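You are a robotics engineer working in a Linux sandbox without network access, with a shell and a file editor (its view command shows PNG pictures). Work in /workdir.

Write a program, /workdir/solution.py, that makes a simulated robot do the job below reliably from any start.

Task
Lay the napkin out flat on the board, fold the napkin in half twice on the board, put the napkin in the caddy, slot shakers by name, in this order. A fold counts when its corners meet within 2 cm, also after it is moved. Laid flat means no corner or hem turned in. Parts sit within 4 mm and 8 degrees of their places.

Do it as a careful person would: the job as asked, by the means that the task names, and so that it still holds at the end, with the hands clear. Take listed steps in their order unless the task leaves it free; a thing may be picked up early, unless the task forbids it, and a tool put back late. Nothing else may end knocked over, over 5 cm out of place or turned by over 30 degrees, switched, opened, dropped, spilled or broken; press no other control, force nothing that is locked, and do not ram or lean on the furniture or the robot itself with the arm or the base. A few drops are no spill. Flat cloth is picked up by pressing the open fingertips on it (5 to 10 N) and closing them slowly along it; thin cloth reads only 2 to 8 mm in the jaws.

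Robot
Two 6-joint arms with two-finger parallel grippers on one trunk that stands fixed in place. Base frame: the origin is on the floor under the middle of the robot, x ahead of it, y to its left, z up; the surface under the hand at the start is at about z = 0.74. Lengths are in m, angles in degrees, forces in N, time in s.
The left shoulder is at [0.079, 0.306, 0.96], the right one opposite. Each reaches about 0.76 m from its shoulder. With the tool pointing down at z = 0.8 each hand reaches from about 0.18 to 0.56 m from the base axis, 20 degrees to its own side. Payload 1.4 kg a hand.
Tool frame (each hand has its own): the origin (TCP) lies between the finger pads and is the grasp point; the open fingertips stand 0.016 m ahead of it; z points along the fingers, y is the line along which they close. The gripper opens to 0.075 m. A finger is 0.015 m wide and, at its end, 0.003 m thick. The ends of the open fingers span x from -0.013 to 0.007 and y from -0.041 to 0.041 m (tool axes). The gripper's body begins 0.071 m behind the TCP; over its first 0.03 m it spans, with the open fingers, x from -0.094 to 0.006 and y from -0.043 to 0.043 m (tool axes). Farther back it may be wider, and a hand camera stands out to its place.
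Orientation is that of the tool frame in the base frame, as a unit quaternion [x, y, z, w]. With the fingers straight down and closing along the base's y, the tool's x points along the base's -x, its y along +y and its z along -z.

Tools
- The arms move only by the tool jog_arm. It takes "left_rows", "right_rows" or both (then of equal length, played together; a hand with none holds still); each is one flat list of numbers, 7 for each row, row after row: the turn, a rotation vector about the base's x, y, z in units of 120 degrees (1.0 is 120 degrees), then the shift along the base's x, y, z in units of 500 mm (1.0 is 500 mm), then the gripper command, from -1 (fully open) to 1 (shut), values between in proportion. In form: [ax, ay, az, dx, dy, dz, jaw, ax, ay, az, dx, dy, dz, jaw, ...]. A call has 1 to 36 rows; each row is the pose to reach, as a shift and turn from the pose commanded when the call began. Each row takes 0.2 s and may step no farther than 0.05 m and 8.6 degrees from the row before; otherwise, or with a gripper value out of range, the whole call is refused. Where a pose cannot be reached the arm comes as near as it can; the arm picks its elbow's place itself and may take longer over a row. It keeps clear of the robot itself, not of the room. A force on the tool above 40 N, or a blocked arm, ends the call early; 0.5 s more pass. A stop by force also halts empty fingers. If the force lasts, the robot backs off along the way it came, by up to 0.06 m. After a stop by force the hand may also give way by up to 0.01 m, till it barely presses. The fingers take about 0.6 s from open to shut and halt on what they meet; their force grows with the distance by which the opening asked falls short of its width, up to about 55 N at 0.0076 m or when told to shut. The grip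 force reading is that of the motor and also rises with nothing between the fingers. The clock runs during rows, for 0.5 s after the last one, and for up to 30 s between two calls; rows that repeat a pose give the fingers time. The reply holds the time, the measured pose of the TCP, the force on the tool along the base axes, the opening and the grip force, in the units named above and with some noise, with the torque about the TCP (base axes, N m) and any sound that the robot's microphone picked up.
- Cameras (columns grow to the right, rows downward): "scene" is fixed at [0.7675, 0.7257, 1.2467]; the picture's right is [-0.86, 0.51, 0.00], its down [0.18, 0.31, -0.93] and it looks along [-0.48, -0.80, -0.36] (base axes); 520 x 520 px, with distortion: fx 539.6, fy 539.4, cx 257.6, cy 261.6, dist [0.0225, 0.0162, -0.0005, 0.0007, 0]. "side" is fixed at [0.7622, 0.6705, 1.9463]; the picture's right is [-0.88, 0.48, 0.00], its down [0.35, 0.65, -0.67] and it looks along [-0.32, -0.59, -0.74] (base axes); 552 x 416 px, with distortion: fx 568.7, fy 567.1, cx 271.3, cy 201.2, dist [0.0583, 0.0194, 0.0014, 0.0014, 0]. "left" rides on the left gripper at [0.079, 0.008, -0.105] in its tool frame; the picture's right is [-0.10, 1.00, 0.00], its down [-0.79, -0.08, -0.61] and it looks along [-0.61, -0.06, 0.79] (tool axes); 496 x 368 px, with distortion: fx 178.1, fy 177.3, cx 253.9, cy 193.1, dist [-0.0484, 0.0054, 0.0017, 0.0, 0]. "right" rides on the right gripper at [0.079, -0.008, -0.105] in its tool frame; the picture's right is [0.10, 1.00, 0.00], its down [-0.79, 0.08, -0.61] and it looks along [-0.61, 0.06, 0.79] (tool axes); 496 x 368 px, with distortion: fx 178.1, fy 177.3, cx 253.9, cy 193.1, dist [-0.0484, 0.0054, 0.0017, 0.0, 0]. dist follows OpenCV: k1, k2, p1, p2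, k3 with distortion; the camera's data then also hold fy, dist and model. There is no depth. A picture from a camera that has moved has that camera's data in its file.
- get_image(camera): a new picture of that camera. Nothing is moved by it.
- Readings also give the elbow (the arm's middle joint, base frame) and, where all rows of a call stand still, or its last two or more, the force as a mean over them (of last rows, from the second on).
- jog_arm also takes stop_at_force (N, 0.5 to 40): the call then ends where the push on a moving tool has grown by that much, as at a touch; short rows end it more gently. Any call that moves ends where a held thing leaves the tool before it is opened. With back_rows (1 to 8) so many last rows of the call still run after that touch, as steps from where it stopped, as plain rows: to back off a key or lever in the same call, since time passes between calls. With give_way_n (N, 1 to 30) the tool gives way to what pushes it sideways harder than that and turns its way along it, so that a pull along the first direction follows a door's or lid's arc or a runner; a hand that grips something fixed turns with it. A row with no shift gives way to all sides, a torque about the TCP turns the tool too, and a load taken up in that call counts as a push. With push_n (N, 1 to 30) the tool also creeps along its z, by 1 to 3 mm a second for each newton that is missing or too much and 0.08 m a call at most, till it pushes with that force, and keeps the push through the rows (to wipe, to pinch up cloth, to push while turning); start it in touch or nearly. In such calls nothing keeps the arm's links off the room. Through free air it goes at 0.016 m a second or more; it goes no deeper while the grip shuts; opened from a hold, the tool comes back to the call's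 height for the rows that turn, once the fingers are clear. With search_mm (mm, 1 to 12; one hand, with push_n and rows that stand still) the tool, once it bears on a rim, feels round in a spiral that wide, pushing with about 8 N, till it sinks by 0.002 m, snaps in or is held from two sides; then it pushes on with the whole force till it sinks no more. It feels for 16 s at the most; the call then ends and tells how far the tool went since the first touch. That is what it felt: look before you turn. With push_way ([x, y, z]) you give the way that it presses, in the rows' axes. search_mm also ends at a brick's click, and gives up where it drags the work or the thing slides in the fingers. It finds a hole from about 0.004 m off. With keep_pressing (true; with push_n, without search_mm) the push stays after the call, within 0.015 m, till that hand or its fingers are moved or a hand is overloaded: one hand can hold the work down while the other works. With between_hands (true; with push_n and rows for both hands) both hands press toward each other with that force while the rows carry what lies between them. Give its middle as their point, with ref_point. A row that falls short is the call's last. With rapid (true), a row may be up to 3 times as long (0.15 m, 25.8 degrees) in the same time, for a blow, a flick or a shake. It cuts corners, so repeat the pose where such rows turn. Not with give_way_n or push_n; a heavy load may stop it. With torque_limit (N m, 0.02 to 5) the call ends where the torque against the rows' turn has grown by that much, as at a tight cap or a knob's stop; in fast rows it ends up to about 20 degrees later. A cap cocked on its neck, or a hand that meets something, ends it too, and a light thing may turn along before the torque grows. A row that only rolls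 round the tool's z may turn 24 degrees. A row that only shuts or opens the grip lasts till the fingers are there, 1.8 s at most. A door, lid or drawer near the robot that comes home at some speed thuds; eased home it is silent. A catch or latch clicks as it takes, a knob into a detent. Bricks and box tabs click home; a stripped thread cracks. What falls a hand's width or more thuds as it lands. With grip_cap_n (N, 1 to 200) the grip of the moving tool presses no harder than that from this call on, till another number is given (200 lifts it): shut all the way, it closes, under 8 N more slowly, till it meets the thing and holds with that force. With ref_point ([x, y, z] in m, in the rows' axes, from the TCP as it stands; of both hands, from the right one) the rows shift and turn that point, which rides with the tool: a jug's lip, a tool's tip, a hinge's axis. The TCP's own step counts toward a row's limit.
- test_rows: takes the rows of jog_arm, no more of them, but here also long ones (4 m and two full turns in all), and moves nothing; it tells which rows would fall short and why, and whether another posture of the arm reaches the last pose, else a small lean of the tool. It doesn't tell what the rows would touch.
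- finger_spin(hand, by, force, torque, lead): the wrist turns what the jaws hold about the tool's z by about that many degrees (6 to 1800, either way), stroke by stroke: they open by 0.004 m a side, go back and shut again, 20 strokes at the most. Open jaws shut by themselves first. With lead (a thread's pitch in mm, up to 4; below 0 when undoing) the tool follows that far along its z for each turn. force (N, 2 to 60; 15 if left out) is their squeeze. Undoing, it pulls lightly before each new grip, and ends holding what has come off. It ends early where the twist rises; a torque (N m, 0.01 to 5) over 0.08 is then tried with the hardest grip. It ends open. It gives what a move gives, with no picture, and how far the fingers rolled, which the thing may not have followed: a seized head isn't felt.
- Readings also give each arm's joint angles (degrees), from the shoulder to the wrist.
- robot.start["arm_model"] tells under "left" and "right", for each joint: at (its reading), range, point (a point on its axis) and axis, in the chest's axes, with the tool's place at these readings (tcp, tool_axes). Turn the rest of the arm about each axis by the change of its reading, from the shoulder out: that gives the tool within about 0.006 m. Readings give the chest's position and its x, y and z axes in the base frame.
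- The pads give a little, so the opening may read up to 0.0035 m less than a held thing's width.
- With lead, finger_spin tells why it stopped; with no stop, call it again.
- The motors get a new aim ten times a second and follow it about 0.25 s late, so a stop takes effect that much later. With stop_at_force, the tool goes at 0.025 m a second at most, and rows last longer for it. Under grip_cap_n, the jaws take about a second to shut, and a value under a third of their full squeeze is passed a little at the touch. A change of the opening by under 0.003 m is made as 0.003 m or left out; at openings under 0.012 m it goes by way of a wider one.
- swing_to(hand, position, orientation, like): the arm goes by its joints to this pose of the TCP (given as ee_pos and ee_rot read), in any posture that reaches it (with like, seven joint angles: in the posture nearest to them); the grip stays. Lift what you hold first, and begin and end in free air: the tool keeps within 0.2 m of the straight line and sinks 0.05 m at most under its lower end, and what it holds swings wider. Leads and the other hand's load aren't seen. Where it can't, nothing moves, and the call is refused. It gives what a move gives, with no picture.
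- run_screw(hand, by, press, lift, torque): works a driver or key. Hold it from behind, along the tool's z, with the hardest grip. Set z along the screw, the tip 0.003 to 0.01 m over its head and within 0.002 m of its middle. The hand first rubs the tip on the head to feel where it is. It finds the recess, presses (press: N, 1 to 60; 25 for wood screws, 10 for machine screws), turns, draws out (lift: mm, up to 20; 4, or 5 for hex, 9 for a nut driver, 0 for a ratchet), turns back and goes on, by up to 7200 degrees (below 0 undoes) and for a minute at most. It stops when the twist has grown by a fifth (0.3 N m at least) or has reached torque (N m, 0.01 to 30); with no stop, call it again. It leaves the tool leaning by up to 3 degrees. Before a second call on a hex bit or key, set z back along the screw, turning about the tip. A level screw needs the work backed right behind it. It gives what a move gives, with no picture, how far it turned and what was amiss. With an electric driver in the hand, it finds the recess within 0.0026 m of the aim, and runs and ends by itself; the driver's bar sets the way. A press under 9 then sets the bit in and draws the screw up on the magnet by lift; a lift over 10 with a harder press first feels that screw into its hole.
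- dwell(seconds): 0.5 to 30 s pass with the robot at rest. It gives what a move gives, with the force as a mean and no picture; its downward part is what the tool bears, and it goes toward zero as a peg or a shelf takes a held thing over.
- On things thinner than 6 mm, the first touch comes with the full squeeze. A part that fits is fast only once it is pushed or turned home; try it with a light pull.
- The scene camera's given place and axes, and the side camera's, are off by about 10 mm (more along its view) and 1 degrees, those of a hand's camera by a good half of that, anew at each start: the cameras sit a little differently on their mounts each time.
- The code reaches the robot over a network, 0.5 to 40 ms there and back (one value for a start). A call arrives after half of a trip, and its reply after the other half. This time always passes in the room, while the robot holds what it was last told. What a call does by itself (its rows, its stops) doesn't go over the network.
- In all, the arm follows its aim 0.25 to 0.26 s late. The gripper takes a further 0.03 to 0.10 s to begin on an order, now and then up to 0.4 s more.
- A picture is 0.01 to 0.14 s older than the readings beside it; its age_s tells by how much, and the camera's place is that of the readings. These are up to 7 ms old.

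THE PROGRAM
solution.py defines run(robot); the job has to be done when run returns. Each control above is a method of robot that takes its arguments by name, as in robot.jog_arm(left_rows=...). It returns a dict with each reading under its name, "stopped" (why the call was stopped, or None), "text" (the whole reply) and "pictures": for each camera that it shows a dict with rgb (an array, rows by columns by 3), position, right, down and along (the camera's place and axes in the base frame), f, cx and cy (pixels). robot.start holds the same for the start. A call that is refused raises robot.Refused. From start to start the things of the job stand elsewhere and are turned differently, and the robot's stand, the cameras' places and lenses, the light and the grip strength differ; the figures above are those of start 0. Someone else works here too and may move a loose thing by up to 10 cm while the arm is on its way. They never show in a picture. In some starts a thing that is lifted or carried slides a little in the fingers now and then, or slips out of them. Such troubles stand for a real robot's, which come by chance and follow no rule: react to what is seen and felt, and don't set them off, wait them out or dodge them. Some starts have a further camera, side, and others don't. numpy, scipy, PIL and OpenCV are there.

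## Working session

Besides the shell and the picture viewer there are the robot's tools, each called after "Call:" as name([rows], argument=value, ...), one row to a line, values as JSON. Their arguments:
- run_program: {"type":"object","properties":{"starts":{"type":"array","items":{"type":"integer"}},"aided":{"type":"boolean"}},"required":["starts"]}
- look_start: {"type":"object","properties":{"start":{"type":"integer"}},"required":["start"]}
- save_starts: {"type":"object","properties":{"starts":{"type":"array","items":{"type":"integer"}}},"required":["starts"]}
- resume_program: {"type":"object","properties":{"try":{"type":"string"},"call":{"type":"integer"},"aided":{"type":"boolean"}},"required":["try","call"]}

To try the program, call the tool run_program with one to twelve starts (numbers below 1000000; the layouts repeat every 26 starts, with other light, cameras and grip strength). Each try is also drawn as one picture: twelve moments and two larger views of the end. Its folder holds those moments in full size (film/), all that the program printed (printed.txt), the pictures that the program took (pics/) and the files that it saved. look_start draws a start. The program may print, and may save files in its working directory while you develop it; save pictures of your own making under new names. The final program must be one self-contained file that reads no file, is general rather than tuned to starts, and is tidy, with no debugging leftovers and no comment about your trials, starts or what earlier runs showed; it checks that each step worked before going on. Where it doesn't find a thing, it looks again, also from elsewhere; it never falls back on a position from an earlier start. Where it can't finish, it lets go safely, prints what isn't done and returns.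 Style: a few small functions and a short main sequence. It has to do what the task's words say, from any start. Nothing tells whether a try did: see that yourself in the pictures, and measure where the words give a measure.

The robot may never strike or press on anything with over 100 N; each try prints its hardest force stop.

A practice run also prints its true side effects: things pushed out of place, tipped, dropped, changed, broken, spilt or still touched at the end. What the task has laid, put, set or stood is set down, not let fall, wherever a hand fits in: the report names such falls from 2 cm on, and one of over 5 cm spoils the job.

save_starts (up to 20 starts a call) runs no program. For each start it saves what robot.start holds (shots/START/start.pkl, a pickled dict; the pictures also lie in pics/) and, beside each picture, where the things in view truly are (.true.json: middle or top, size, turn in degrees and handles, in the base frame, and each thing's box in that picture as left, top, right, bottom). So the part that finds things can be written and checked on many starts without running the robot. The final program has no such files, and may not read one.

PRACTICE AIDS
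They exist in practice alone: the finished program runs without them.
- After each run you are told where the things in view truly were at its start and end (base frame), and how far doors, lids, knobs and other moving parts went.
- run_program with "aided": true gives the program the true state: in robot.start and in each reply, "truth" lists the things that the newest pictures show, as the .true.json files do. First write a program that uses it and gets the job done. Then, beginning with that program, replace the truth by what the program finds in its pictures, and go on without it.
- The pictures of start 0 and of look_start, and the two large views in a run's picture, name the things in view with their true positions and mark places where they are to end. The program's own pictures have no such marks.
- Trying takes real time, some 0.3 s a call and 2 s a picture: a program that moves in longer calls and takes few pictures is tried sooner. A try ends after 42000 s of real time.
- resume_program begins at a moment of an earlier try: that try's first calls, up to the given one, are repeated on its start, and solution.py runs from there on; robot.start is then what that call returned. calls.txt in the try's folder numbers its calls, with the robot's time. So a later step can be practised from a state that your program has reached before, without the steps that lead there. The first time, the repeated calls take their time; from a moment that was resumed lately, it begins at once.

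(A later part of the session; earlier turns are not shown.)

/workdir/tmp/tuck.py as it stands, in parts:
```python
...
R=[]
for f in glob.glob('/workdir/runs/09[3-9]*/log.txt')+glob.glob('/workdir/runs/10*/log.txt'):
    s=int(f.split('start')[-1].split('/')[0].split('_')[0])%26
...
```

```bash
cd /workdir && cat parts/20_view.py parts/50_napkin_sight.py; cat exp/base.py exp/wrap.py dev/debug.py
```

```text
# ---------------------------------------------------------------- pictures

def sample(image, uv):
    uv = np.asarray(uv, np.float32)
    flat = uv if uv.ndim == 3 else uv.reshape(-1, 1, 2)
    values = cv2.remap(image, flat, None, cv2.INTER_LINEAR, borderMode=cv2.BORDER_CONSTANT)
    return values.reshape(uv.shape[:-1] + image.shape[2:])


def tones(rgb):
    """Brightness, and the logs of red over green and of green over blue."""
    logs = np.log(np.maximum(rgb, 0) + 4)
    return rgb.max(-1), logs[..., 0] - logs[..., 1], logs[..., 1] - logs[..., 2]


def is_board(rgb):
    value, red, yellow = tones(rgb)
    return (value > 45) & (yellow > 0.14) & (red > 0.06) & (red < 0.08 + 0.75 * yellow)


def is_caddy(rgb):
    value, red, yellow = tones(rgb)
    return (value > 15) & (red > 0.15) & (yellow > 0.04) & (red > 0.08 + 0.75 * yellow)


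def is_check(rgb):
    """The red and pink squares of the napkin."""
    value, red, yellow = tones(rgb)
    return (value > 30) & (red > 0.22) & (yellow < 0.04 + 0.1 * red)


def is_table(rgb):
    value, red, yellow = tones(rgb)
    return (value > 55) & (np.abs(red) < 0.11) & (np.abs(yellow) < 0.14)


class View:
    """A picture and the pose of the camera that took it."""

    def __init__(self, picture):
        self.rgb = picture["rgb"].astype(np.float32)
        self.focal = np.array([picture["f"], picture.get("fy", picture["f"])])
        self.centre = np.array([picture["cx"], picture["cy"]])
        self.dist = np.array(picture.get("dist", np.zeros(5)), float)
        axes = np.transpose([picture["right"], picture["down"], picture["along"]])
        self.pose = pose(picture["position"], Rotation.from_matrix(axes).as_matrix())
        self.free = np.ones(self.rgb.shape[:2], np.float32)

    @property
    def place(self):
        return self.pose[:3, 3]

    def project(self, points, T=None):
        T = self.pose if T is None else T
        local = (np.asarray(points) - T[:3, 3]) @ T[:3, :3]
        x, y = np.moveaxis(local[..., :2] / np.maximum(local[..., 2:], 1e-3), -1, 0)
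        k1, k2, p1, p2, k3 = self.dist
        r = np.minimum(x * x + y * y, 5)
        scale = 1 + r * (k1 + r * (k2 + r * k3))
        bent = [x * scale + 2 * p1 * x * y + p2 * (r + 2 * x * x), y * scale + p1 * (r + 2 * y * y) + 2 * p2 * x * y]
        return np.stack(bent, -1) * self.focal + self.centre

    def rays(self, uv):
        flat = ((np.asarray(uv, float) - self.centre) / self.focal).reshape(-1, 1, 2)
        flat = cv2.undistortPointsIter(flat, np.eye(3), self.dist, None, None, (3, 30, 1e-9)).reshape(-1, 2)
        return np.c_[flat, np.ones(len(flat))] @ self.pose[:3, :3].T

    def on_plane(self, uv, z):
        rays = self.rays(uv)
        return self.place + rays * ((z - self.place[2]) / rays[:, 2:])

    def colours(self, points):
        """The colour at each point, and whether the point is in free view."""
        uv = self.project(points)
        return sample(self.rgb, uv), (sample(self.free, uv) > 0.99) & self.faces(points)

    def faces(self, points):
        """Whether the points lie in front of the camera and clear of the robot's platform."""
        rays = np.asarray(points) - self.place
        passing = self.place[0] + rays[..., 0] * np.clip((PLATFORM_EDGE[2] - self.place[2]) / rays[..., 2], 0, 1)
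        return (rays @ self.pose[:3, 2] > 0.03) & (passing > PLATFORM_EDGE[0])

    def hide(self, points, margin=3):
        """Marks the hull of these points as covered."""
        hull = cv2.convexHull(np.clip(self.project(points), -2000, 2000).astype(np.int32))
        cv2.fillConvexPoly(self.free, hull, 0)
        cv2.polylines(self.free, [hull], True, 0, 2 * margin)

    def hide_gripper(self, tool, opening, margin=3):
        for side in (-1, 1):
            inner = opening / 2
            tip = [[x, side * (inner + y), 0.016] for x in (-0.013, 0.006) for y in (0, 0.003)]
            root = [[x, side * (inner + y), -0.071] for x in (-0.094, 0.006) for y in (0, 0.024)]
            self.hide(apply(tool, tip + root), margin)
        body = [[x, y, z] for x in (-0.094, 0.006) for y in (-0.05, 0.05) for z in (-0.066, -0.13)]
        self.hide(apply(tool, body), margin)


class Grid:
    """A level raster on which pictures are laid out as seen from above; rows run along x, columns along y."""

    def __init__(self, middle, size, step):
        self.step = step
        self.origin = np.asarray(middle[:2]) - np.asarray(size[:2]) / 2
        self.shape = tuple(np.round(np.asarray(size[:2]) / step).astype(int) + 1)
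        self.xy = self.place(np.stack(np.indices(self.shape), -1))

    def place(self, cell):
        return self.origin + np.asarray(cell) * self.step

    def cell(self, xy):
        return (np.asarray(xy)[..., :2] - self.origin) / self.step

    def picture(self, view, z):
        return view.colours(np.dstack([self.xy, np.full(self.shape, z)]))

    def peak(self, score):
        return self.place(np.unravel_index(np.argmax(score), self.shape))


def white_of(view):
    """The colour cast of a camera, taken from the pale table top."""
    rgb, seen = Grid((0.5, 0), (0.5, 1.6), 0.01).picture(view, TABLE_Z)
    value, red, yellow = tones(rgb)
    rgb = rgb[seen & (value < 250) & (np.abs(red - 0.05) < 0.2) & (np.abs(yellow - 0.08) < 0.25)]
    if len(rgb) < 20:
        return np.ones(3, np.float32)
    rgb = rgb[rgb[:, 1] >= np.percentile(rgb[:, 1], 60)]
    return np.median(rgb / rgb[:, 1:2], axis=0).astype(np.float32)


def find_checks(views):
    """The rough middle of the napkin: the place where red and white squares lie thickest together."""
    grid, score = Grid((0.45, 0), (0.8, 1.6), 0.004), 0
    for view in views:
        rgb, seen = grid.picture(view, BOARD_Z + 0.01)
        red, white = (ndimage.uniform_filter(1.0 * (seen & test(rgb)), 8) for test in (is_check, is_table))
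        score = score + ndimage.gaussian_filter(red * white, 14)
    return grid.peak(score) if score.max() > 0.02 else None


def find_rectangle(views, belongs, size, near, within):
    """The rough middle of a rectangle of this size and colour that has other colours around it."""
    grid = Grid(near, size[:2] + 2 * within + 0.06, 0.005)
    evidence = np.zeros(grid.shape)
    for view in views:
        rgb, seen = grid.picture(view, BOARD_Z)
        cloth = ndimage.uniform_filter(1.0 * is_check(rgb), 9) * (belongs is is_board) > 0.1
        known = is_table(rgb) | is_board(rgb) | is_caddy(rgb)
        steepness = unit(view.place - at_height(near, BOARD_Z))[2]
        evidence += seen * steepness ** 2 * np.where(belongs(rgb) | cloth, 1.0, -1.0 * known)

    def total(extra):
        window = np.round((size[:2] + extra) / grid.step).astype(int)
        return ndimage.uniform_filter(evidence, window, mode="constant") * window.prod()

    score = total(0) - 2 * (total(0.06) - total(0))
    score[np.linalg.norm(grid.xy - near, axis=-1) > within] = 0
    return grid.peak(score) if score.max() > 0.1 * size[:2].prod() / grid.step ** 2 else None


def box_outline(size, eye, count=36):
    """Points on the outline of a box as seen from `eye`, with their outward and lengthwise directions."""
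    rows = []
    for axis, sign in ((0, 1), (0, -1), (1, 1), (1, -1)):
        out, along = sign * np.eye(3)[axis], np.eye(3)[1 - axis]
        middle = out * size[axis] / 2
        middle = middle + UP * (0 if (eye - middle) @ out > 0 else size[2])
        rows += [(middle + s * size[1 - axis] * along, out, along) for s in np.linspace(-0.47, 0.47, count)]
    return np.moveaxis(np.array(rows), 1, 0)


def find_edges(view, points, outward, along, belongs, reach):
    """Seeks the step from a thing's colour to the table's across each outline point."""
    uv = view.project(points)
    tangent = unit(view.project(points + 1e-3 * along) - uv)
    normal = tangent[:, ::-1] * [-1, 1]
    normal *= np.sign(((view.project(points + 1e-3 * outward) - uv) * normal).sum(1))[:, None]
    steps = np.arange(-reach - 4, reach + 4.1, 0.5)
    line = uv[:, None] + steps[:, None] * normal[:, None]
    rgb = sum(sample(view.rgb, line + k * tangent[:, None]) for k in (-1.5, 0, 1.5)) / 3
    free = sample(view.free, line) > 0.99
    signal = rgb @ ([1, 1, -2] if belongs is is_board else [0, -1, 0])
    drop = -ndimage.gaussian_filter1d(signal, 1.8, axis=1, order=1)
    fits = np.roll(belongs(rgb) & free, 5, 1) & np.roll(is_table(rgb) & free, -5, 1)
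    fits &= (drop > 1.5) & (drop >= np.roll(drop, 1, 1)) & (drop >= np.roll(drop, -1, 1))
    fits[:, :8] = fits[:, -8:] = False
    found = fits.any(1) & view.faces(points + 0.005 * outward)
    best = np.where(fits, drop, 0).argmax(1)[found]
    before, peak, after = (drop[found, best + k] for k in (-1, 0, 1))
    offset = steps[best] + 0.25 * (before - after) / (before - 2 * peak + after - 1e-9)
    return found, uv[found] + offset[:, None] * normal[found], normal[found]


def find_fingertip(brightness, near):
    """The point of the dark finger that stands near this pixel."""
    left, top = np.round(near).astype(int) - [30, 28]
    patch = cv2.GaussianBlur(brightness, (0, 0), 0.6)[top:top + 70, left:left + 60]
    patch = cv2.resize(patch, None, fx=4, fy=4, interpolation=cv2.INTER_CUBIC)
    dark, behind = np.percentile(patch, 4), np.median(patch[:110])
    for _ in range(2):
        labels, count = ndimage.label(patch < (dark + behind) / 2)
        feet = np.bincount(labels[-1], minlength=count + 1)[1:]
        if not feet.any():
            return None
        rows, columns = np.nonzero(labels == 1 + feet.argmax())
        row, column = rows.min(), columns[rows < rows.min() + 8].mean()
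        if row < 16 or not 12 < column < 228:
            return None
        behind = np.median(patch[row - 14:row - 8, int(column) - 12:int(column) + 12])
    return np.array([left + column / 4 - 0.375, top + row / 4 - 0.5]) if behind > dark + 40 else None


# ---------------------------------------------------------------- seeing the napkin

def disc(radius):
    return cv2.getStructuringElement(cv2.MORPH_ELLIPSE, (2 * radius + 1,) * 2)


def reshape_mask(mask, operation, radius):
    return cv2.morphologyEx(mask.astype(np.uint8), operation, disc(radius)) > 0


def cloth_on_board(rgb, on_board):
    """The share of cloth at each cell of a picture, by how much of the wood's yellow is missing."""
    red, yellow = tones(rgb)[1:]
    checks = reshape_mask(is_check(rgb) | on_board & (red > 0.2 + 1.5 * np.abs(yellow)), cv2.MORPH_OPEN, 2)
    near = reshape_mask(checks, cv2.MORPH_DILATE, 28)
    yellow = (rgb[..., 1] - rgb[..., 2]) / (rgb[..., 0] + 4)
    if not checks.any() or not (on_board & ~near).any():
        return np.zeros(checks.shape)
    wood, cloth = np.median(yellow[on_board & ~near]), np.median(yellow[checks])
    share = np.clip((wood - yellow) / (wood - cloth), 0, 1)
    return np.where(on_board, share * near, reshape_mask(checks, cv2.MORPH_CLOSE, 14))


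class Napkin:
    """The outline of the napkin, in steps of a millimetre, and its four corners, anticlockwise from the far left."""

    def __init__(self, mask, grid, z):
        contours = cv2.findContours(mask.astype(np.uint8), cv2.RETR_EXTERNAL, cv2.CHAIN_APPROX_NONE)[0]
        contour = max(contours, key=cv2.contourArea)
        self.area = cv2.contourArea(contour) * grid.step ** 2 / NAPKIN_SIDE ** 2
        points = ndimage.gaussian_filter1d(grid.place(contour[:, 0, ::-1]), 2, axis=0, mode="wrap")
        run = np.r_[0, np.cumsum(np.linalg.norm(np.diff(points, axis=0), axis=1))]
        marks = np.arange(0, run[-1], 0.001)
        self.outline = np.c_[np.interp(marks, run, points[:, 0]), np.interp(marks, run, points[:, 1]), np.full(len(marks), z)]
        self.middle = at_height(grid.place(np.argwhere(mask).mean(0)), z)
        self.yaw = wrap(-cv2.minAreaRect(contour)[2], 90)
        self.axis = heading_of(np.linalg.eigh(np.cov(np.argwhere(mask).T))[1][:, 1])
        self.marks = [np.argmax(self.outline @ direction(self.yaw + angle)) for angle in (45, 135, -135, -45)]
        self.corners = self.outline[self.marks]

    def farthest(self, way):
        return self.outline[np.argmax(self.outline @ way)]

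    def stretch(self, start, stop):
        return self.outline[np.arange(start, stop) % len(self.outline)]

    def inward(self, k):
        """The way from a corner into the cloth."""
        return unit(self.stretch(self.marks[k] - 50, self.marks[k] + 50).mean(0) - self.corners[k])

    def side_middle(self, k):
        middle = (self.corners[k] + self.corners[(k + 1) % 4]) / 2
        return self.outline[np.linalg.norm(self.outline - middle, axis=1).argmin()]

    def sides(self):
        """The lengths of the left, near, right and far side."""
        return np.linalg.norm(np.roll(self.corners, -1, 0) - self.corners, axis=1)

    def bluntness(self, k):
        """By how much a corner falls short of the point where its two hems would meet."""
        lines = [cv2.fitLine(self.stretch(self.marks[k] + a, self.marks[k] + b)[:, :2].astype(np.float32),
                             cv2.DIST_L2, 0, 0.01, 0.01).ravel() for a, b in ((-70, -25), (25, 70))]
        steps = np.linalg.lstsq(np.c_[lines[0][:2], -lines[1][:2]], lines[1][2:] - lines[0][2:], rcond=None)[0]
        return (self.corners[k, :2] - lines[0][2:] - steps[0] * lines[0][:2]) @ self.inward(k)[:2]

    def shortfalls(self):
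        return np.maximum(NAPKIN_SIDE - self.sides(), 0)

    def flaws(self):
        """How much cloth seems to be missing at each corner."""
        return self.shortfalls() + np.roll(self.shortfalls(), 1) + [2 * abs(self.bluntness(k)) for k in range(4)]

    def is_flat(self):
        return self.area > 0.93 and self.shortfalls().max() < 0.016 and max(map(self.bluntness, range(4))) < 0.01


def napkin_on_board(rig, views):
    board = board_top(rig)
    grid = Grid(board[:3, 3], BOARD_SIZE + 0.2, 0.001)
    on_board = (np.abs((grid.xy - board[:2, 3]) @ board[:2, :2]) < BOARD_SIZE[:2] / 2 - 0.005).all(-1)
    total, weights = np.zeros(grid.shape), np.full(grid.shape, 1e-9)
    for view in views:
        rgb, seen = grid.picture(view, BOARD_Z + 0.002)
        weight = seen / (((grid.xy - view.place[:2]) ** 2).sum(-1) + (view.place[2] - BOARD_Z) ** 2) ** 2
        total += weight * cloth_on_board(rgb * seen[..., None], on_board & seen)
        weights += weight
    mask = reshape_mask(total / weights > 0.55, cv2.MORPH_OPEN, 3)
    return Napkin(mask, grid, BOARD_Z) if mask.sum() > 8000 else None


def see_napkin(rig):
    """Looks at the near and the far half of the board, with the other hand too if that shows no napkin."""
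    rig.world.loosen()
    board = board_top(rig)
    hand = rig.nearer(board[:3, 3])
    for hand in (hand, other(hand)):
        rig.openings[hand] = 0.0
        napkin = napkin_on_board(rig, [rig.look_at(hand, apply(board, x * AHEAD), 0.96, 0) for x in (-0.085, 0.09)])
        if napkin:
            return napkin
    raise Unfinished("the napkin is not to be seen on the board")
X, Y = np.eye(3)[:2]
START = int(os.getcwd().split("start")[-1].split("_")[0]) if "start" in os.getcwd() else 0
def state(rig, tag, cams=()):
    for c in cams or ("scene",):
        im = SPY[0].get_image(camera=c)["pictures"][c]["rgb"]
        if cams: cv2.imwrite("s%03d_%s_%s.png" % (SPY[0].n, tag, c), im[..., ::-1])
    C = truth("napkin", "own_corners"); B = truth("board", "top")
    d = lambda i, j: int(round(1000 * np.linalg.norm(C[i] - C[j])))
    log("@" + tag, ((C - B) * 1000).round().astype(int).tolist(), "sides", [d(0, 1), d(1, 2), d(2, 3), d(3, 0)], "diag", [d(0, 2), d(1, 3)],
        "open", truth("napkin", "lies_open"), "top", int(1000 * (truth("napkin", "top_z") - BOARD_Z)))
    return C
def resumed(robot, run, k):
    import glob
    return restore(robot, sorted(glob.glob("/workdir/runs/%s_start%d/cp*.pkl" % (run, START)))[k], START)[0]
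def variant():
    L = open("/workdir/tmp/queue.txt").read().split("\n"); open("/workdir/tmp/queue.txt", "w").write("\n".join(L[1:]))
    log("variant", L[0]); return eval("dict(" + L[0] + ")")
def spread(C):
    return int(1000 * max(np.linalg.norm(a - b) for a in C for b in C))

def truth_now(rig):
    SPY[0].get_image(camera="scene"); return truth("napkin", "own_corners")
def pairs(rig, tag):
    """corners relative to the board, in the order far-left, near-left, near-right, far-right of the flat napkin"""
    C = truth_now(rig)[[1, 2, 3, 0]]; D = ((C - board_top(rig)[:3, 3]) * 1000).round().astype(int)
    log("#" + tag, D.tolist(), "L", (D[0] - D[1]).tolist(), "R", (D[3] - D[2]).tolist(), "spread", spread(C)); return C
AID = [True]
def note(rig, tag, views, napkin=None, point=None):
    C = None
    line = ""
    if SPY[0].truth:
        C = truth("napkin", "own_corners"); B = board_top(rig)[:3, 3]
        err = [int(1000 * np.linalg.norm((C - p)[:, :2], axis=1).min()) for p in napkin.corners] if napkin else None
        line = "z%s open %.2f err %s" % (((C - B)[:, 2] * 1000).round().astype(int), truth("napkin", "lies_open"), np.array(err))
    if napkin: log("@" + tag[:6], line, "A%.2f" % napkin.area, (napkin.sides() * 1000).astype(int), "b%s" % np.array([int(1000 * napkin.bluntness(k)) for k in range(4)]))
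    pickle.dump(dict(views=[dict(v.__dict__, rgb=v.rgb.astype(np.float16), free=v.free.astype(np.uint8)) for v in views], state=rig.world.state, C=C, open=truth("napkin", "lies_open") if C is not None else 0), open("k%03d_%s.pkl" % (SPY[0].n, tag), "wb"))
    z = BOARD_Z if point is None else point[2]
    g = Grid(board_top(rig)[:3, 3] if point is None else point, (0.44, 0.44) if point is None else (0.3, 0.3), 0.001); P = [g.picture(v, z + 0.002) for v in views]
    w = [s * (1e-6 + np.exp(-np.linalg.norm(g.xy - v.place[:2] - [0.05, 0], axis=-1) / 0.01 + 20)) for (c, s), v in zip(P, views)]
    im = np.clip(sum(c * k[..., None] for (c, s), k in zip(P, w)) / (sum(w)[..., None] + 1e-12), 0, 255).astype(np.uint8)[..., ::-1].copy()
    for c in [] if C is None else C: cv2.circle(im, tuple(int(k) for k in g.cell(c)[::-1]), 4, (0, 255, 0), 1)
    for c in napkin.corners if napkin else []: cv2.circle(im, tuple(int(k) for k in g.cell(c)[::-1]), 2, (255, 255, 0), -1)
    cv2.imwrite("s%03d_%s.png" % (SPY[0].n, tag), im[::-1, ::-1]); checkpoint(rig)
TAG = ["start"]
_nob = napkin_on_board
def napkin_on_board(rig, views):
    n = _nob(rig, views); RIG[:] = [rig]; note(rig, TAG[0], views, n); return n
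_pick_up = pick_up
ROCK = []
def rocked(rig, axes): ROCK.append([round(float(a @ rig.reading[h + "_torque"]) * 100) for h, a in axes.items()] + [round(rig.reading[h + "_contact_force"][2]) for h in axes])
def pick_up(rig, pinches, *a, **k):
    ROCK[:] = []; ok = _pick_up(rig, pinches, *a, **k); log("rock", np.array(ROCK).T.tolist())
    log("pick", ok, [(h[0], "t%d" % round(np.degrees(np.arccos(-p.pose(rig, h)[2, 2]))), ((rig.tip(h) - p.middle - p.drift * p.bite)[:2] * 1000).round().astype(int).tolist(), rig.gap(h)) for h, p in pinches.items()])
    return ok
def tagged(name):
    f = globals()[name]
    def g(*a, **k):
        TAG[0] = name[:11]; return f(*a, **k)
    globals()[name] = g
for name in ("draw_corners_out", "unroll_corner", "fold_by_corners", "push_away", "draw_into_caddy"): tagged(name)

PAR = dict(left_pinch=('push', 0.027), right_pinch=('pleat',), left=(-0.002, 0.003, 0), right=(-0.004, 0.003, 0), d1=0.027, d2=0.032, slope2=0.002, spring=0.9, h=0.012,
           path=[(-0.09, 0.335), (-0.065, 0.3), (0.005, 0.255), (0.13, 0.14), (0.09, 0.13), (0.04, 0.1)],
           carry=[(-0.06, 0.12, 0.049), (-0.01, 0.01, 0.034), (0.09, -0.09, 0.014)])
def snap2(tag, cam="scene"):
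    im = SPY[0].get_image(camera=cam)["pictures"][cam]
    if cam != "scene":
        return cv2.imwrite("s%03d_%s.png" % (SPY[0].n, tag), cv2.resize(im["rgb"][10:330, 94:414], (440, 440))[..., ::-1])
    v = View(im); u = v.project(truth("napkin", "own_corners").mean(0) + 0.02 * UP).astype(int)
    a = np.pad(im["rgb"], ((120, 120), (120, 120), (0, 0)))[u[1]:u[1] + 240, u[0]:u[0] + 240]
    if a.size: cv2.imwrite("s%03d_%s.png" % (SPY[0].n, tag), cv2.resize(a, (440, 440))[..., ::-1])
def probe(tag):
    rig = RIG[0]; snap2("p" + tag); C = truth("napkin", "own_corners"); B = board_top(rig)[:3, 3]
    log("#" + tag, ((C - B) * 1000).round().astype(int).tolist(), "tips", [((rig.tip(h) - B) * 1000).round().astype(int).tolist() for h in HANDS], [rig.gap(h) for h in HANDS]); return C
def result(rig, tag):
    C = truth_now(rig); D = ((C - board_top(rig)[:3, 3]) * 1000).round().astype(int)
    order = min(([0, 1, 2, 3], [0, 3, 1, 2], [0, 2, 1, 3]), key=lambda o: np.linalg.norm(D[o[0]] - D[o[1]]) + np.linalg.norm(D[o[2]] - D[o[3]]))
    log("=" + tag, D.tolist(), "pairs", [(D[order[k]] - D[order[k + 1]]).tolist() for k in (0, 2)], "spread", spread(C), "open", truth("napkin", "lies_open"), "top", int(1000 * (truth("napkin", "top_z") - BOARD_Z)))

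def shaker_truth(rig):
    SPY[0].get_image(camera="scene"); return {t["name"].split()[0]: t for t in SPY[0].truth if t["name"].endswith("shaker")}
def in_caddy(p):
    c = [t for t in SPY[0].truth + SPY[0].start.get("truth", []) if t["name"] == "caddy"][0]; o = np.array(c["top"]) + [0.036, 0, -0.006] if "top" in c else np.array(c["centre"]) - [0, 0, 0.015]
    return np.array(p) - o
def held_truth():
    S = [t for t in SPY[0].truth if t["name"].endswith("shaker")]
    t = max(S, key=lambda t: t["centre"][2]) if HELD[0] is None else ([t for t in S if t["name"].startswith(HELD[0])] or [None])[0]
    return t and (t["name"][:3], (in_caddy(t["centre"]) * 1000).round().astype(int).tolist(), t["tilt"])
HELD = [None]
def aligned(rig, hand, miss):
    if SPY[0].truth: log("  miss", (miss * 1000).round(1), "true", held_truth(), "gap", rig.gap(hand))
def pressed(rig, hand, h):
    snap2("pressed", hand)
    if SPY[0].truth: log("  pressed %.1f" % (h * 1000), "true", held_truth(), "F", rig.reading[hand + "_contact_force"])
def taken(rig, hand, tilt, name):
    HELD[0] = name; log("taken", hand, tilt, name, hand and rig.gap(hand), hand and hand in rig.loads and (rig.loads[hand][8:].mean(0) * 1000).round(1)); checkpoint(rig)
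_look = Rig.look
def look(self, hand, rough=False):
    v = _look(self, hand, rough)
    if TAG[0] == "shakers":
        pickle.dump(dict(view=dict(v.__dict__, rgb=v.rgb.astype(np.float16), free=v.free.astype(np.uint8)), state=self.world.state, hand=hand, truth=SPY[0].truth, load=self.loads.get(hand)), open("v%03d.pkl" % SPY[0].n, "wb"))
    return v
Rig.look = look
_cbp = cap_by_parallax
def cap_by_parallax(views, near):
    r = _cbp(views, near); log("  cap", None if r is None else ((r - near) * 1000).round(1), None if r is None else round(r[2], 3)); return r
def stage(rig, name, f, *a):
    try: return f(rig, *a)
    except Unfinished as e: log("UNFINISHED", name, e)
def saved_napkin(rig, run, call):
    import glob
    views = []
    for d in pickle.load(open(glob.glob("/workdir/runs/%s_start%d/k%03d_*.pkl" % (run, START, call))[0], "rb"))["views"]:
        v = View.__new__(View); v.__dict__.update(d, rgb=d["rgb"].astype(np.float32), free=d["free"].astype(np.float32)); views.append(v)
    return _nob(rig, views)
def at_call(robot, run, call):
    rig = restore(robot, "/workdir/runs/%s_start%d/cp%03d.pkl" % (run, START, call), START)[0]; log("clock", time.strftime("%H:%M:%S")); return rig


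# ---- development only
import pickle, os, time, sys, traceback
np.set_printoptions(suppress=True, linewidth=200, precision=3)
class Spy:
    def __init__(s, robot):
        s.r, s.start, s.Refused, s.n = robot, robot.start, robot.Refused, 0
        s.truth = robot.start.get("truth"); s.calls = []; s.t = 0; s.boards = [t for t in s.truth or [] if t["name"] == "board"]
    def __getattr__(s, name):
        def call(**kw):
            if s.t > CAP[0]: raise TimeoutError("cap")
            r = getattr(s.r, name)(**kw); s.n += 1; s.t = r.get("t", s.t)
            if r.get("truth"): s.truth = r["truth"]
            s.boards = s.boards or [t for t in s.truth or [] if t["name"] == "board"]
            if r.get("stopped"): log("STOPPED", r["stopped"])
            for k in r:
                if "out of reach" in k or "short" in k: log(k, r[k])
            s.calls.append((name, kw, {k: v for k, v in r.items() if k != "pictures"}))
            return r
        return call
SPY = [None]; CAP = [1500]
def log(*a):
    with open("log.txt", "a") as f: print("[%d %.0fs]" % (SPY[0].n, SPY[0].t), *a, file=f)
def truth(name, key="centre"):
    v = np.array([t[key] for t in SPY[0].truth if t["name"] == name and key in t][0])
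    if RIG and key in ("centre", "top", "own_corners", "corners"):
        b = [t for t in SPY[0].boards if "yaw" in t][0]
        v = apply(RIG[0].world.frame("board") @ np.linalg.inv(pose([*b.get("top", b.get("centre"))[:2], TABLE_Z], turn(np.radians(b["yaw"] + 90) * UP))), v)
    return v
RIG = []; LIGHT = [None]
def snap(tag, cams=("scene",)):
    for c in cams:
        if c in ("side",) and c not in SIDE: continue
        im = SPY[0].get_image(camera=c)["pictures"][c]["rgb"]
        cv2.imwrite("s%03d_%s_%s.png" % (SPY[0].n, tag, c), im[..., ::-1])
    t = [t for t in SPY[0].truth or [] if t["name"] == "napkin"]
    if t: log("snap", tag, t[0]["own_corners"], {k: v for k, v in t[0].items() if k not in ("own_corners", "corners", "name")})
SIDE = ["side"]
def keep(tag, obj):
    pickle.dump(obj.__dict__ if isinstance(obj, View) else obj, open("k%03d_%s.pkl" % (SPY[0].n, tag), "wb"))
def checkpoint(rig, **extra):
    pickle.dump(({k: v for k, v in rig.__dict__.items() if k not in ("robot", "world")}, rig.world.state, rig.world.covariance, dict(extra, start=LIGHT[0], boards=SPY[0].boards)), open("cp%03d.pkl" % SPY[0].n, "wb"))
    log("checkpoint")
def restore(robot, path, start):
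    class R0: pass
    d, state, covariance, extra = pickle.load(open(path, "rb"))
    r0 = R0(); r0.start = extra.get("start") or pickle.load(open("/workdir/shots/%d/start.pkl" % start, "rb")); LIGHT[0] = dict(r0.start, pictures={})
    rig = Rig(r0); rig.world.state, rig.world.covariance = state, covariance
    if extra.get("boards"): SPY[0].boards = extra["boards"]
    rig.__dict__.update(d); rig.robot = robot
    RIG[:] = [rig]
    if 'left_ee_pos' in robot.start: rig.reading = robot.start
    return rig, extra
def run(robot):
    SPY[0] = Spy(robot); LIGHT[0] = dict(robot.start, pictures={})
    try: experiment(SPY[0])
    except Exception: log(traceback.format_exc())
    finally: pickle.dump(SPY[0].calls, open("calls.pkl", "wb"))
```

```bash
cd /workdir && grep -E "V \{|LAND|=strip|=square|=caddy|stop|reach|carry|again" runs/109_start*/log.txt | sed 's#runs/109_start##; s#/log.txt##' | cut -c1-190
```

```text
1983:[0 0s] V {'comp': 1, 'carry': 'open'}
1983:[140 193s] =strip [[-73, -209, 1], [-77, 108, 1], [-67, 108, 11], [-69, -196, 2]] pairs [[-4, -13, -1], [-10, 0, -10]] spread 317 open 0.49 top 15
1983:[179 247s] LAND Ahigh [12, 60, 8] hang [-11, 50, 33] at [24, 14, 1] sep 110
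1983:[185 255s] LAND Ehigh [38, 45, 8] hang [3, 15, 29] at [-34, 3, 1] sep 114
1983:[189 259s] left hand out of reach, approached as far as the arm can row 1 (row 1: joint 4 at its end (1 is at the shoulder); short by 0.009 m and 2.0 degrees)
1983:[189 259s] stop out of reach
1983:[190 259s] LAND fast [7, 4, 26] hang [10, 13, 29] at [-77, 89, 28] sep 117
1983:[195 266s] LAND toA [32, 13, 2] hang [10, 14, 28] at [-16, 67, 1] sep 116
1983:[200 273s] LAND toE [44, 7, 8] hang [12, 10, 27] at [23, 137, 1] sep 116
1983:[204 278s] left hand out of reach, approached as far as the arm can row 1 (row 1: joint 4 at its end (1 is at the shoulder); short by 0.011 m and 4.0 degrees)
1983:[204 278s] stop out of reach
1983:[205 278s] LAND tight [8, -4, 26] hang [11, -6, 26] at [-86, 89, 54] sep 120
1983:[206 278s] left hand out of reach, approached as far as the arm can row 1 (row 1: joint 4 at its end (1 is at the shoulder); short by 0.007 m and 3.0 degrees)
1983:[209 280s] left hand out of reach, approached as far as the arm can row 2 (row 2: joint 4 at its end (1 is at the shoulder); short by 0.018 m and 5.0 degrees)
1983:[209 280s] stop out of reach
1983:[211 280s] LAND base [6, -4, 25] hang [6, -3, 26] at [-61, 85, 27] sep 120
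1983:[212 281s] left hand out of reach, approached as far as the arm can row 1 (row 1: joint 4 at its end (1 is at the shoulder); short by 0.008 m and 0.0 degrees)
1983:[212 281s] stop out of reach
1983:[215 283s] left hand out of reach, approached as far as the arm can row 1 (row 1: joint 4 at its end (1 is at the shoulder); short by 0.004 m and 2.0 degrees)
1983:[215 283s] stop out of reach
1983:[217 283s] LAND base [10, -3, 25] hang [9, -4, 26] at [-84, 91, 38] sep 120
1983:[235 303s] =square [[-86, -80, 1], [-81, -72, 2], [-90, -79, 8], [-38, -104, 7]] pairs [[4, -1, -7], [-43, 32, -5]] spread 57 open 0.24 top 42
1983:[235 303s] carry open right -151 -61
1983:[257 333s] =caddy [[-102, -193, 1], [-161, -441, -15], [-134, -444, -15], [-54, -221, -9]] pairs [[-48, 28, 10], [-27, 3, 0]] spread 254 open 0.33 top 34
2009:[0 0s] V {'hang': 1}
2009:[99 133s] =strip [[-61, -219, -7], [-88, 95, 1], [-84, 95, 9], [-54, -210, 0]] pairs [[-7, -9, -7], [-4, 0, -8]] spread 315 open 0.5 top 15
2009:[142 191s] LAND drag [39, 36, 11] hang [-7, 17, 31] at [-17, 34, 5] sep 118
2009:[147 199s] LAND plunge [32, 32, 7] hang [-1, 21, 29] at [-27, 55, 3] sep 122
2009:[152 207s] LAND Afront [55, 33, 6] hang [-2, 29, 37] at [-30, 52, 3] sep 123
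2009:[157 215s] LAND Efront [45, 62, 9] hang [-1, 25, 27] at [-36, 1, 3] sep 124
2009:[162 224s] LAND Ehigh2 [39, 20, -2] hang [26, 27, 9] at [-48, -65, 3] sep 124
2009:[167 231s] LAND slack [67, 68, 5] hang [11, 42, 35] at [-66, 12, 4] sep 106
2009:[173 239s] LAND base [66, 66, 6] hang [-2, 32, 39] at [-60, 6, 3] sep 120
2009:[179 246s] LAND base [62, 63, 6] hang [1, 32, 37] at [-61, 9, 3] sep 122
2009:[197 266s] =square [[-121, -11, 2], [-119, 18, 1], [-116, 9, 1], [-47, -55, 9]] pairs [[-74, 44, -7], [-3, 9, 0]] spread 103 open 0.32 top 25
2118:[0 0s] V {'carry': 'open'}
2118:[147 197s] =strip [[-147, -153, 1], [-135, 163, 1], [-144, 147, 1], [-140, -152, 2]] pairs [[-7, -1, -1], [9, 16, 0]] spread 316 open 0.51 top 14
2118:[186 251s] LAND fast [80, 51, 16] hang [-8, -2, 21] at [-26, 70, 1] sep 111
2118:[191 259s] LAND toA [34, 14, 4] hang [19, -20, 10] at [-37, 45, 2] sep 117
2118:[196 267s] LAND tight [19, 1, 0] hang [10, -12, 7] at [-24, 76, 2] sep 126
2118:[201 276s] LAND drag [17, 6, 1] hang [19, -10, 7] at [-15, 64, 4] sep 126
2118:[206 283s] LAND plunge [14, -9, 0] hang [17, -8, 7] at [-18, 97, 1] sep 126
2118:[210 288s] left hand out of reach, approached as far as the arm can row 2 (row 2: joint 4 at its end (1 is at the shoulder); short by 0.008 m and 2.0 degrees)
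2118:[210 288s] stop out of reach
2118:[212 288s] LAND Ahigh [41, 29, 4] hang [33, 33, 5] at [-112, 67, 37] sep 125
2118:[213 290s] left hand out of reach, approached as far as the arm can row 4 (row 4: joint 4 at its end (1 is at the shoulder); short by 0.013 m and 3.0 degrees)
2118:[218 295s] LAND base [25, 7, 3] hang [33, 14, 4] at [-25, 94, 2] sep 124
2118:[224 304s] LAND base [27, 8, 3] hang [22, -4, 6] at [-35, 75, 2] sep 125
2118:[243 322s] =square [[-145, -19, 1], [-133, -14, 2], [-130, -22, 4], [-118, -31, 3]] pairs [[-12, -5, -1], [-12, 9, 1]] spread 29 open 0.27 top 45
2118:[243 322s] carry open right -147 -57
2118:[266 355s] =caddy [[-161, -453, -14], [-141, -448, -14], [-130, -457, 1], [-33, -225, -12]] pairs [[-20, -5, 0], [-97, -232, 13]] spread 261 open 0.3 top 35
2144:[0 0s] V {'comp': 1, 'hang': 1}
2144:[99 138s] =strip [[-147, -139, 1], [-126, 180, 1], [-127, 171, 7], [-139, -136, 2]] pairs [[-8, -3, -1], [1, 9, -6]] spread 320 open 0.49 top 15
2144:[136 188s] LAND fast [169, 18, 0] hang [75, -15, 53] at [-44, 78, 1] sep 107
2144:[141 196s] LAND toA [134, 4, 0] hang [76, 1, 55] at [-37, 66, 1] sep 117
2144:[146 204s] LAND tight [138, -17, 0] hang [69, -13, 60] at [-25, 98, 1] sep 122
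2144:[151 212s] LAND drag [146, -17, 0] hang [68, -9, 60] at [-16, 95, 1] sep 121
2144:[156 221s] LAND plunge [105, -21, 0] hang [75, -18, 60] at [-10, 121, 1] sep 120
2144:[160 226s] left hand out of reach, approached as far as the arm can row 2 (row 2: joint 4 at its end (1 is at the shoulder); short by 0.008 m and 2.0 degrees)
2144:[160 226s] stop out of reach
2144:[162 226s] LAND Ahigh [44, -76, 54] hang [52, -79, 55] at [-9, 130, 41] sep 120
2144:[168 233s] LAND base [135, -46, 0] hang [60, -53, 59] at [-25, 117, 1] sep 121
2144:[174 241s] LAND base [141, -46, 0] hang [99, -42, 57] at [-21, 114, 1] sep 119
2144:[193 261s] =square [[-166, -47, 1], [-135, -45, 13], [-120, -56, 18], [-1, -34, 1]] pairs [[-31, -2, -12], [-119, -22, 17]] spread 164 open 0.24 top 43
2145:[0 0s] V {'hang': 1}
2145:[97 128s] =strip [[-102, -93, 1], [-83, 221, -18], [-81, 210, 3], [-99, -92, 4]] pairs [[-3, -1, -3], [-2, 11, -21]] spread 315 open 0.49 top 15
2145:[141 188s] LAND fast [16, 59, -8] hang [-26, 55, 9] at [10, 21, 9] sep 117
2145:[146 197s] LAND toA [9, 57, 13] hang [-32, 66, 4] at [22, -13, 1] sep 120
2145:[151 205s] LAND tight [25, 57, 0] hang [-12, 55, 8] at [13, 15, 1] sep 126
2145:[156 213s] LAND drag [43, 142, 14] hang [-20, 65, 6] at [26, 0, 1] sep 126
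2145:[161 221s] LAND plunge [27, 43, 4] hang [-16, 64, 6] at [-20, 29, 1] sep 126
2145:[167 230s] LAND Ahigh [10, 60, 10] hang [-43, 37, 12] at [36, 31, 1] sep 124
2145:[173 238s] LAND base [23, 26, 1] hang [-13, 47, 2] at [5, 26, 1] sep 126
2145:[179 246s] LAND base [23, 34, 0] hang [-36, 51, 6] at [5, 21, 1] sep 127
2145:[183 249s] left hand out of reach, approached as far as the arm can row 4 (row 4: the arm can't take that pose from this posture; short by 0.01 m and 6.0 degrees)
2145:[183 249s] stop out of reach
2145:[186 250s] left hand out of reach, approached as far as the arm can row 1 (row 1: the arm can't take that pose from this posture; short by 0.009 m and 3.0 degrees)
2145:[186 250s] stop out of reach
2145:[187 251s] left hand out of reach, approached as far as the arm can row 1 (row 1: the arm can't take that pose from this posture; short by 0.024 m and 6.0 degrees)
2145:[197 264s] =square [[-84, 36, 1], [-16, -10, 10], [-12, -36, 13], [-56, 18, 3]] pairs [[-28, 18, -2], [-4, 26, -3]] spread 101 open 0.19 top 45
2171:[0 0s] V {'comp': 1, 'carry': 'open'}
2171:[151 197s] =strip [[-105, -81, 1], [-74, 230, -21], [-39, 213, -10], [-103, -59, 1]] pairs [[-2, -22, 0], [-35, 17, -11]] spread 313 open 0.5 top 15
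2171:[188 249s] LAND fast [55, 21, 5] hang [2, 16, 37] at [70, 80, 18] sep 118
2171:[193 257s] LAND toA [57, 23, 4] hang [1, 32, 38] at [62, 79, 13] sep 119
2171:[198 266s] LAND tight [53, 17, 10] hang [12, 42, 36] at [69, 92, 4] sep 124
2171:[203 274s] LAND drag [51, 15, 3] hang [10, 47, 35] at [103, 94, 6] sep 122
2171:[208 283s] LAND plunge [50, 23, 7] hang [-3, 29, 37] at [30, 90, 2] sep 122
2171:[214 291s] LAND Ahigh [42, 28, 0] hang [1, 38, 41] at [55, 51, 1] sep 120
2171:[220 300s] LAND base [58, 19, 7] hang [13, 40, 37] at [69, 97, 8] sep 121
2171:[226 308s] LAND base [66, 25, 10] hang [12, 37, 35] at [59, 94, 4] sep 120
2171:[245 329s] =square [[-42, -5, 1], [-37, -14, 1], [-49, -15, 1], [31, -45, 11]] pairs [[7, 10, 0], [-68, 31, -10]] spread 86 open 0.25 top 41
2602:[0 0s] V {'hang': 1}
2602:[99 141s] =strip [[-80, -180, 1], [-141, 135, 1], [-139, 117, 3], [-77, -183, 7]] pairs [[-3, 3, -6], [-2, 18, -2]] spread 324 open 0.47 top 25
2602:[111 155s] left hand out of reach, approached as far as the arm can row 1 (row 1: the arm can't take that pose from this posture; short by 0.0 m and 0.0 degrees)
2602:[112 156s] left hand out of reach, approached as far as the arm can row 1 (row 1: the arm can't take that pose from this posture; short by 0.0 m and 1.0 degrees)
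2602:[113 156s] left hand out of reach, approached as far as the arm can row 1 (row 1: the arm can't take that pose from this posture; short by 0.0 m and 1.0 degrees)
2602:[114 161s] STOPPED stopped in row 11 (left hand): the held thing left the tool; the commanded pose is now the measured one
2602:[135 187s] left hand out of reach, approached as far as the arm can row 7 (row 7: the arm would meet the other arm; short by 0.013 m and 0.0 degrees)
2602:[135 187s] stop out of reach
2602:[142 196s] LAND Ahigh [18, -10, 5] hang [7, 9, 21] at [-4, 75, 5] sep 112
2602:[148 204s] LAND Ehigh [33, 35, 1] hang [30, 7, 19] at [-38, -12, 1] sep 117
2602:[153 210s] LAND fast [49, 34, 1] hang [19, 4, 17] at [-27, 74, 1] sep 119
2602:[158 218s] LAND toA [34, 37, 0] hang [9, -1, 18] at [-45, 44, 1] sep 119
2602:[163 226s] LAND toE [29, 2, 3] hang [18, 7, 17] at [-14, 115, 1] sep 120
2602:[167 231s] right hand out of reach, approached as far as the arm can row 2 (row 2: joint 4 at its end (1 is at the shoulder); short by 0.008 m and 3.0 degrees)
2602:[167 231s] stop out of reach
2602:[168 231s] LAND tight [23, 16, 19] hang [13, 11, 19] at [-76, 86, 23] sep 124
2602:[169 232s] right hand out of reach, approached as far as the arm can row 2 (row 2: joint 4 at its end (1 is at the shoulder); short by 0.02 m and 1.0 degrees)
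2602:[172 234s] right hand out of reach, approached as far as the arm can row 1 (row 1: joint 4 at its end (1 is at the shoulder); short by 0.006 m and 2.0 degrees)
2602:[172 234s] stop out of reach
2602:[174 234s] LAND base [18, 10, 18] hang [19, 13, 18] at [-92, 97, 39] sep 124
2602:[175 234s] right hand out of reach, approached as far as the arm can row 1 (row 1: joint 4 at its end (1 is at the shoulder); short by 0.013 m and 0.0 degrees)
2602:[178 236s] right hand out of reach, approached as far as the arm can row 1 (row 1: joint 4 at its end (1 is at the shoulder); short by 0.006 m and 2.0 degrees)
2602:[178 236s] stop out of reach
2602:[180 236s] LAND base [18, 11, 18] hang [18, 12, 17] at [-98, 97, 44] sep 123
2602:[199 257s] =square [[-144, 34, 1], [-151, 20, 1], [-120, 45, 5], [-155, 18, 8]] pairs [[-24, -11, -4], [4, 2, -7]] spread 44 open 0.25 top 28
2602:[199 257s] carry closed right -48 42
2602:[223 293s] =caddy [[-136, -314, -15], [-100, -295, -15], [-74, -278, -10], [-146, -328, -9]] pairs [[10, 14, -6], [-26, -17, -5]] spread 87 open 0.28 top 20
2628:[0 0s] V {}
2628:[103 144s] =strip [[-127, -175, 1], [-144, 146, 1], [-143, 132, 2], [-121, -171, 7]] pairs [[-6, -4, -6], [-1, 14, -1]] spread 321 open 0.5 top 19
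2628:[141 197s] LAND drag [27, 25, 5] hang [1, 0, 9] at [19, 18, 1] sep 115
2628:[146 204s] LAND plunge [35, 16, 5] hang [1, 8, 10] at [-8, 32, 1] sep 118
2628:[150 210s] right hand out of reach, approached as far as the arm can row 3 (row 3: joint 4 at its end (1 is at the shoulder); short by 0.011 m and 3.0 degrees)
2628:[150 210s] stop out of reach
2628:[151 210s] LAND Afront [1, 10, 11] hang [-2, 8, 12] at [-9, 20, 31] sep 124
2628:[152 212s] left hand out of reach, approached as far as the arm can row 7 (row 7: joint 4 at its end (1 is at the shoulder); short by 0.005 m and 4.0 degrees)
2628:[152 212s] stop out of reach
2628:[156 217s] LAND Efront [29, 57, -7] hang [-5, 8, 12] at [-18, -19, 9] sep 120
2628:[161 226s] LAND Ehigh2 [-14, 36, -6] hang [-11, 21, 11] at [35, -106, 7] sep 122
2628:[166 234s] LAND slack [17, 30, 4] hang [0, 24, 10] at [4, 39, 1] sep 114
2628:[172 241s] LAND base [15, 23, 3] hang [1, 21, 10] at [3, 41, 2] sep 117
2628:[178 249s] LAND base [19, 26, 4] hang [2, 22, 9] at [2, 41, 1] sep 120
2628:[195 266s] =square [[-98, -22, 3], [-106, -47, 1], [-89, -8, 5], [-88, -26, 18]] pairs [[8, 25, 2], [-1, 18, -13]] spread 42 open 0.27 top 28
2628:[195 266s] carry closed right -39 51
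2628:[212 288s] =caddy [[-105, -11, 3], [-115, -35, 1], [-96, 3, 5], [-95, -14, 18]] pairs [[10, 24, 2], [-1, 17, -13]] spread 42 open 0.26 top 32
2654:[0 0s] V {'comp': 1}
2654:[104 146s] =strip [[-146, -157, 1], [-144, 160, 1], [-139, 158, 14], [-137, -146, 11]] pairs [[-9, -11, -10], [-5, 2, -13]] spread 317 open 0.5 top 15
2654:[140 201s] LAND Ahigh [12, 16, 13] hang [20, 16, -6] at [18, 67, 7] sep 117
2654:[146 209s] LAND Ehigh [29, 28, 0] hang [28, 1, -1] at [-13, -38, 1] sep 117
2654:[151 215s] LAND fast [0, 7, -3] hang [10, 3, -6] at [0, 67, 4] sep 118
2654:[156 223s] LAND toA [1, 2, 0] hang [8, 2, -7] at [-4, 44, 1] sep 118
2654:[161 231s] LAND toE [0, 5, -1] hang [12, 6, -7] at [35, 89, 2] sep 123
2654:[166 238s] LAND tight [2, 0, 0] hang [24, 1, -10] at [17, 67, 1] sep 126
2654:[172 247s] LAND base [-1, 0, 0] hang [21, -1, -10] at [9, 67, 1] sep 124
2654:[178 254s] LAND base [3, 1, 0] hang [21, 0, -10] at [6, 65, 1] sep 123
2654:[197 273s] =square [[-85, 16, 2], [-84, 20, 2], [-83, 19, 1], [-83, -9, 18]] pairs [[-2, 25, -16], [-1, 1, 1]] spread 33 open 0.25 top 31
2654:[197 273s] carry closed right -51 39
2654:[220 300s] =caddy [[-94, 17, 2], [-92, 21, 2], [-91, 21, 1], [-89, -8, 18]] pairs [[-5, 25, -16], [-1, 0, 1]] spread 33 open 0.25 top 23
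2680:[0 0s] V {'comp': 1, 'hang': 1}
2680:[102 144s] =strip [[-144, -160, 1], [-144, 155, 1], [-145, 144, 5], [-138, -154, 2]] pairs [[-6, -6, -1], [1, 11, -4]] spread 315 open 0.5 top 14
2680:[144 203s] LAND drag [19, 7, 0] hang [39, 34, 13] at [37, 92, 1] sep 112
2680:[149 210s] LAND plunge [-39, 54, -19] hang [33, 31, 9] at [55, 42, 25] sep 115
2680:[154 218s] LAND Afront [38, 0, 0] hang [81, 72, 12] at [28, 80, 1] sep 117
2680:[159 226s] LAND Efront [20, 18, -4] hang [33, 37, 14] at [-15, 60, 8] sep 118
2680:[164 235s] LAND Ehigh2 [33, 29, -2] hang [19, 12, 11] at [-14, -47, 3] sep 124
2680:[169 243s] LAND slack [25, 12, -15] hang [31, 29, 8] at [1, 80, 16] sep 102
2680:[175 251s] LAND base [27, 9, -14] hang [42, 28, 8] at [1, 79, 15] sep 118
2680:[181 258s] LAND base [21, 11, -17] hang [39, 26, 7] at [-5, 75, 18] sep 119
2680:[199 276s] =square [[-108, 19, 4], [-109, 30, 2], [-76, 36, 1], [-99, 6, 9]] pairs [[1, -11, 2], [23, 30, -8]] spread 39 open 0.25 top 29
2680:[199 276s] carry closed right -47 43
2680:[222 311s] =caddy [[-139, -332, -12], [-126, -286, -13], [-84, -279, -15], [-122, -329, -9]] pairs [[-17, -3, -3], [-42, -7, 2]] spread 76 open 0.25 top 14
2706:[0 0s] V {'comp': 1, 'hang': 1}
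2706:[97 140s] =strip [[-134, -138, 1], [-110, 172, 1], [-106, 162, 2], [-128, -133, 2]] pairs [[-6, -5, -1], [-4, 10, -1]] spread 310 open 0.5 top 14
2706:[139 198s] LAND Ahigh [26, 20, 6] hang [12, 27, 15] at [13, 43, 10] sep 116
2706:[145 207s] LAND Ehigh [35, 40, 3] hang [12, -8, 8] at [-10, -47, 1] sep 119
2706:[150 213s] LAND fast [20, 9, 3] hang [22, -3, 7] at [-4, 74, 2] sep 118
2706:[155 220s] LAND toA [20, -2, 0] hang [12, -11, 7] at [1, 48, 1] sep 119
2706:[160 228s] LAND toE [18, -9, 0] hang [23, 7, 6] at [14, 103, 1] sep 121
2706:[165 236s] LAND tight [17, -7, 0] hang [20, -13, 4] at [0, 74, 1] sep 124
2706:[171 244s] LAND base [13, -8, 0] hang [19, -10, 5] at [-4, 75, 1] sep 123
2706:[177 252s] LAND base [14, -7, 0] hang [17, -11, 5] at [-2, 74, 1] sep 122
2706:[195 268s] =square [[-110, 7, 9], [-107, 19, 1], [-91, 14, 1], [-97, 3, 16]] pairs [[-13, 4, -7], [-16, 5, 0]] spread 24 open 0.25 top 27
2706:[195 268s] carry closed right -43 47
2706:[215 294s] =caddy [[-117, 14, 7], [-114, 25, 1], [-98, 21, 1], [-101, 9, 14]] pairs [[-3, -11, 6], [3, 12, -13]] spread 23 open 0.26 top 27
2732:[0 0s] V {'comp': 1}
2732:[101 144s] =strip [[-146, -158, 1], [-141, 158, 1], [-135, 153, 7], [-140, -149, 6]] pairs [[-6, -9, -5], [-6, 5, -6]] spread 316 open 0.5 top 15
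2732:[142 203s] LAND drag [25, 21, -1] hang [13, 12, 15] at [23, 68, 2] sep 112
2732:[147 210s] LAND plunge [85, 7, 0] hang [18, 11, 11] at [-4, 58, 1] sep 117
2732:[152 218s] LAND Afront [35, -17, 0] hang [16, -3, 8] at [40, 75, 1] sep 121
2732:[157 226s] LAND Efront [28, 12, 0] hang [8, 1, 6] at [-20, 49, 1] sep 121
2732:[162 235s] LAND Ehigh2 [20, 13, -1] hang [16, -11, 10] at [30, -103, 2] sep 119
2732:[167 243s] LAND slack [8, -2, -3] hang [10, -7, 6] at [-4, 59, 4] sep 98
2732:[173 251s] LAND base [17, 0, -3] hang [25, 0, 1] at [-12, 64, 4] sep 118
2732:[179 259s] LAND base [15, -1, -3] hang [22, -1, 1] at [-3, 75, 4] sep 117
2732:[198 278s] =square [[-99, 17, 9], [-99, 31, 4], [-83, 29, 1], [-88, 3, 7]] pairs [[-11, 14, 2], [-16, 2, 3]] spread 30 open 0.25 top 30
2732:[198 278s] carry closed right -50 40
2732:[221 305s] =caddy [[-99, 23, 10], [-101, 38, 4], [-85, 36, 1], [-88, 10, 8]] pairs [[-11, 13, 2], [-16, 2, 3]] spread 31 open 0.27 top 20
```

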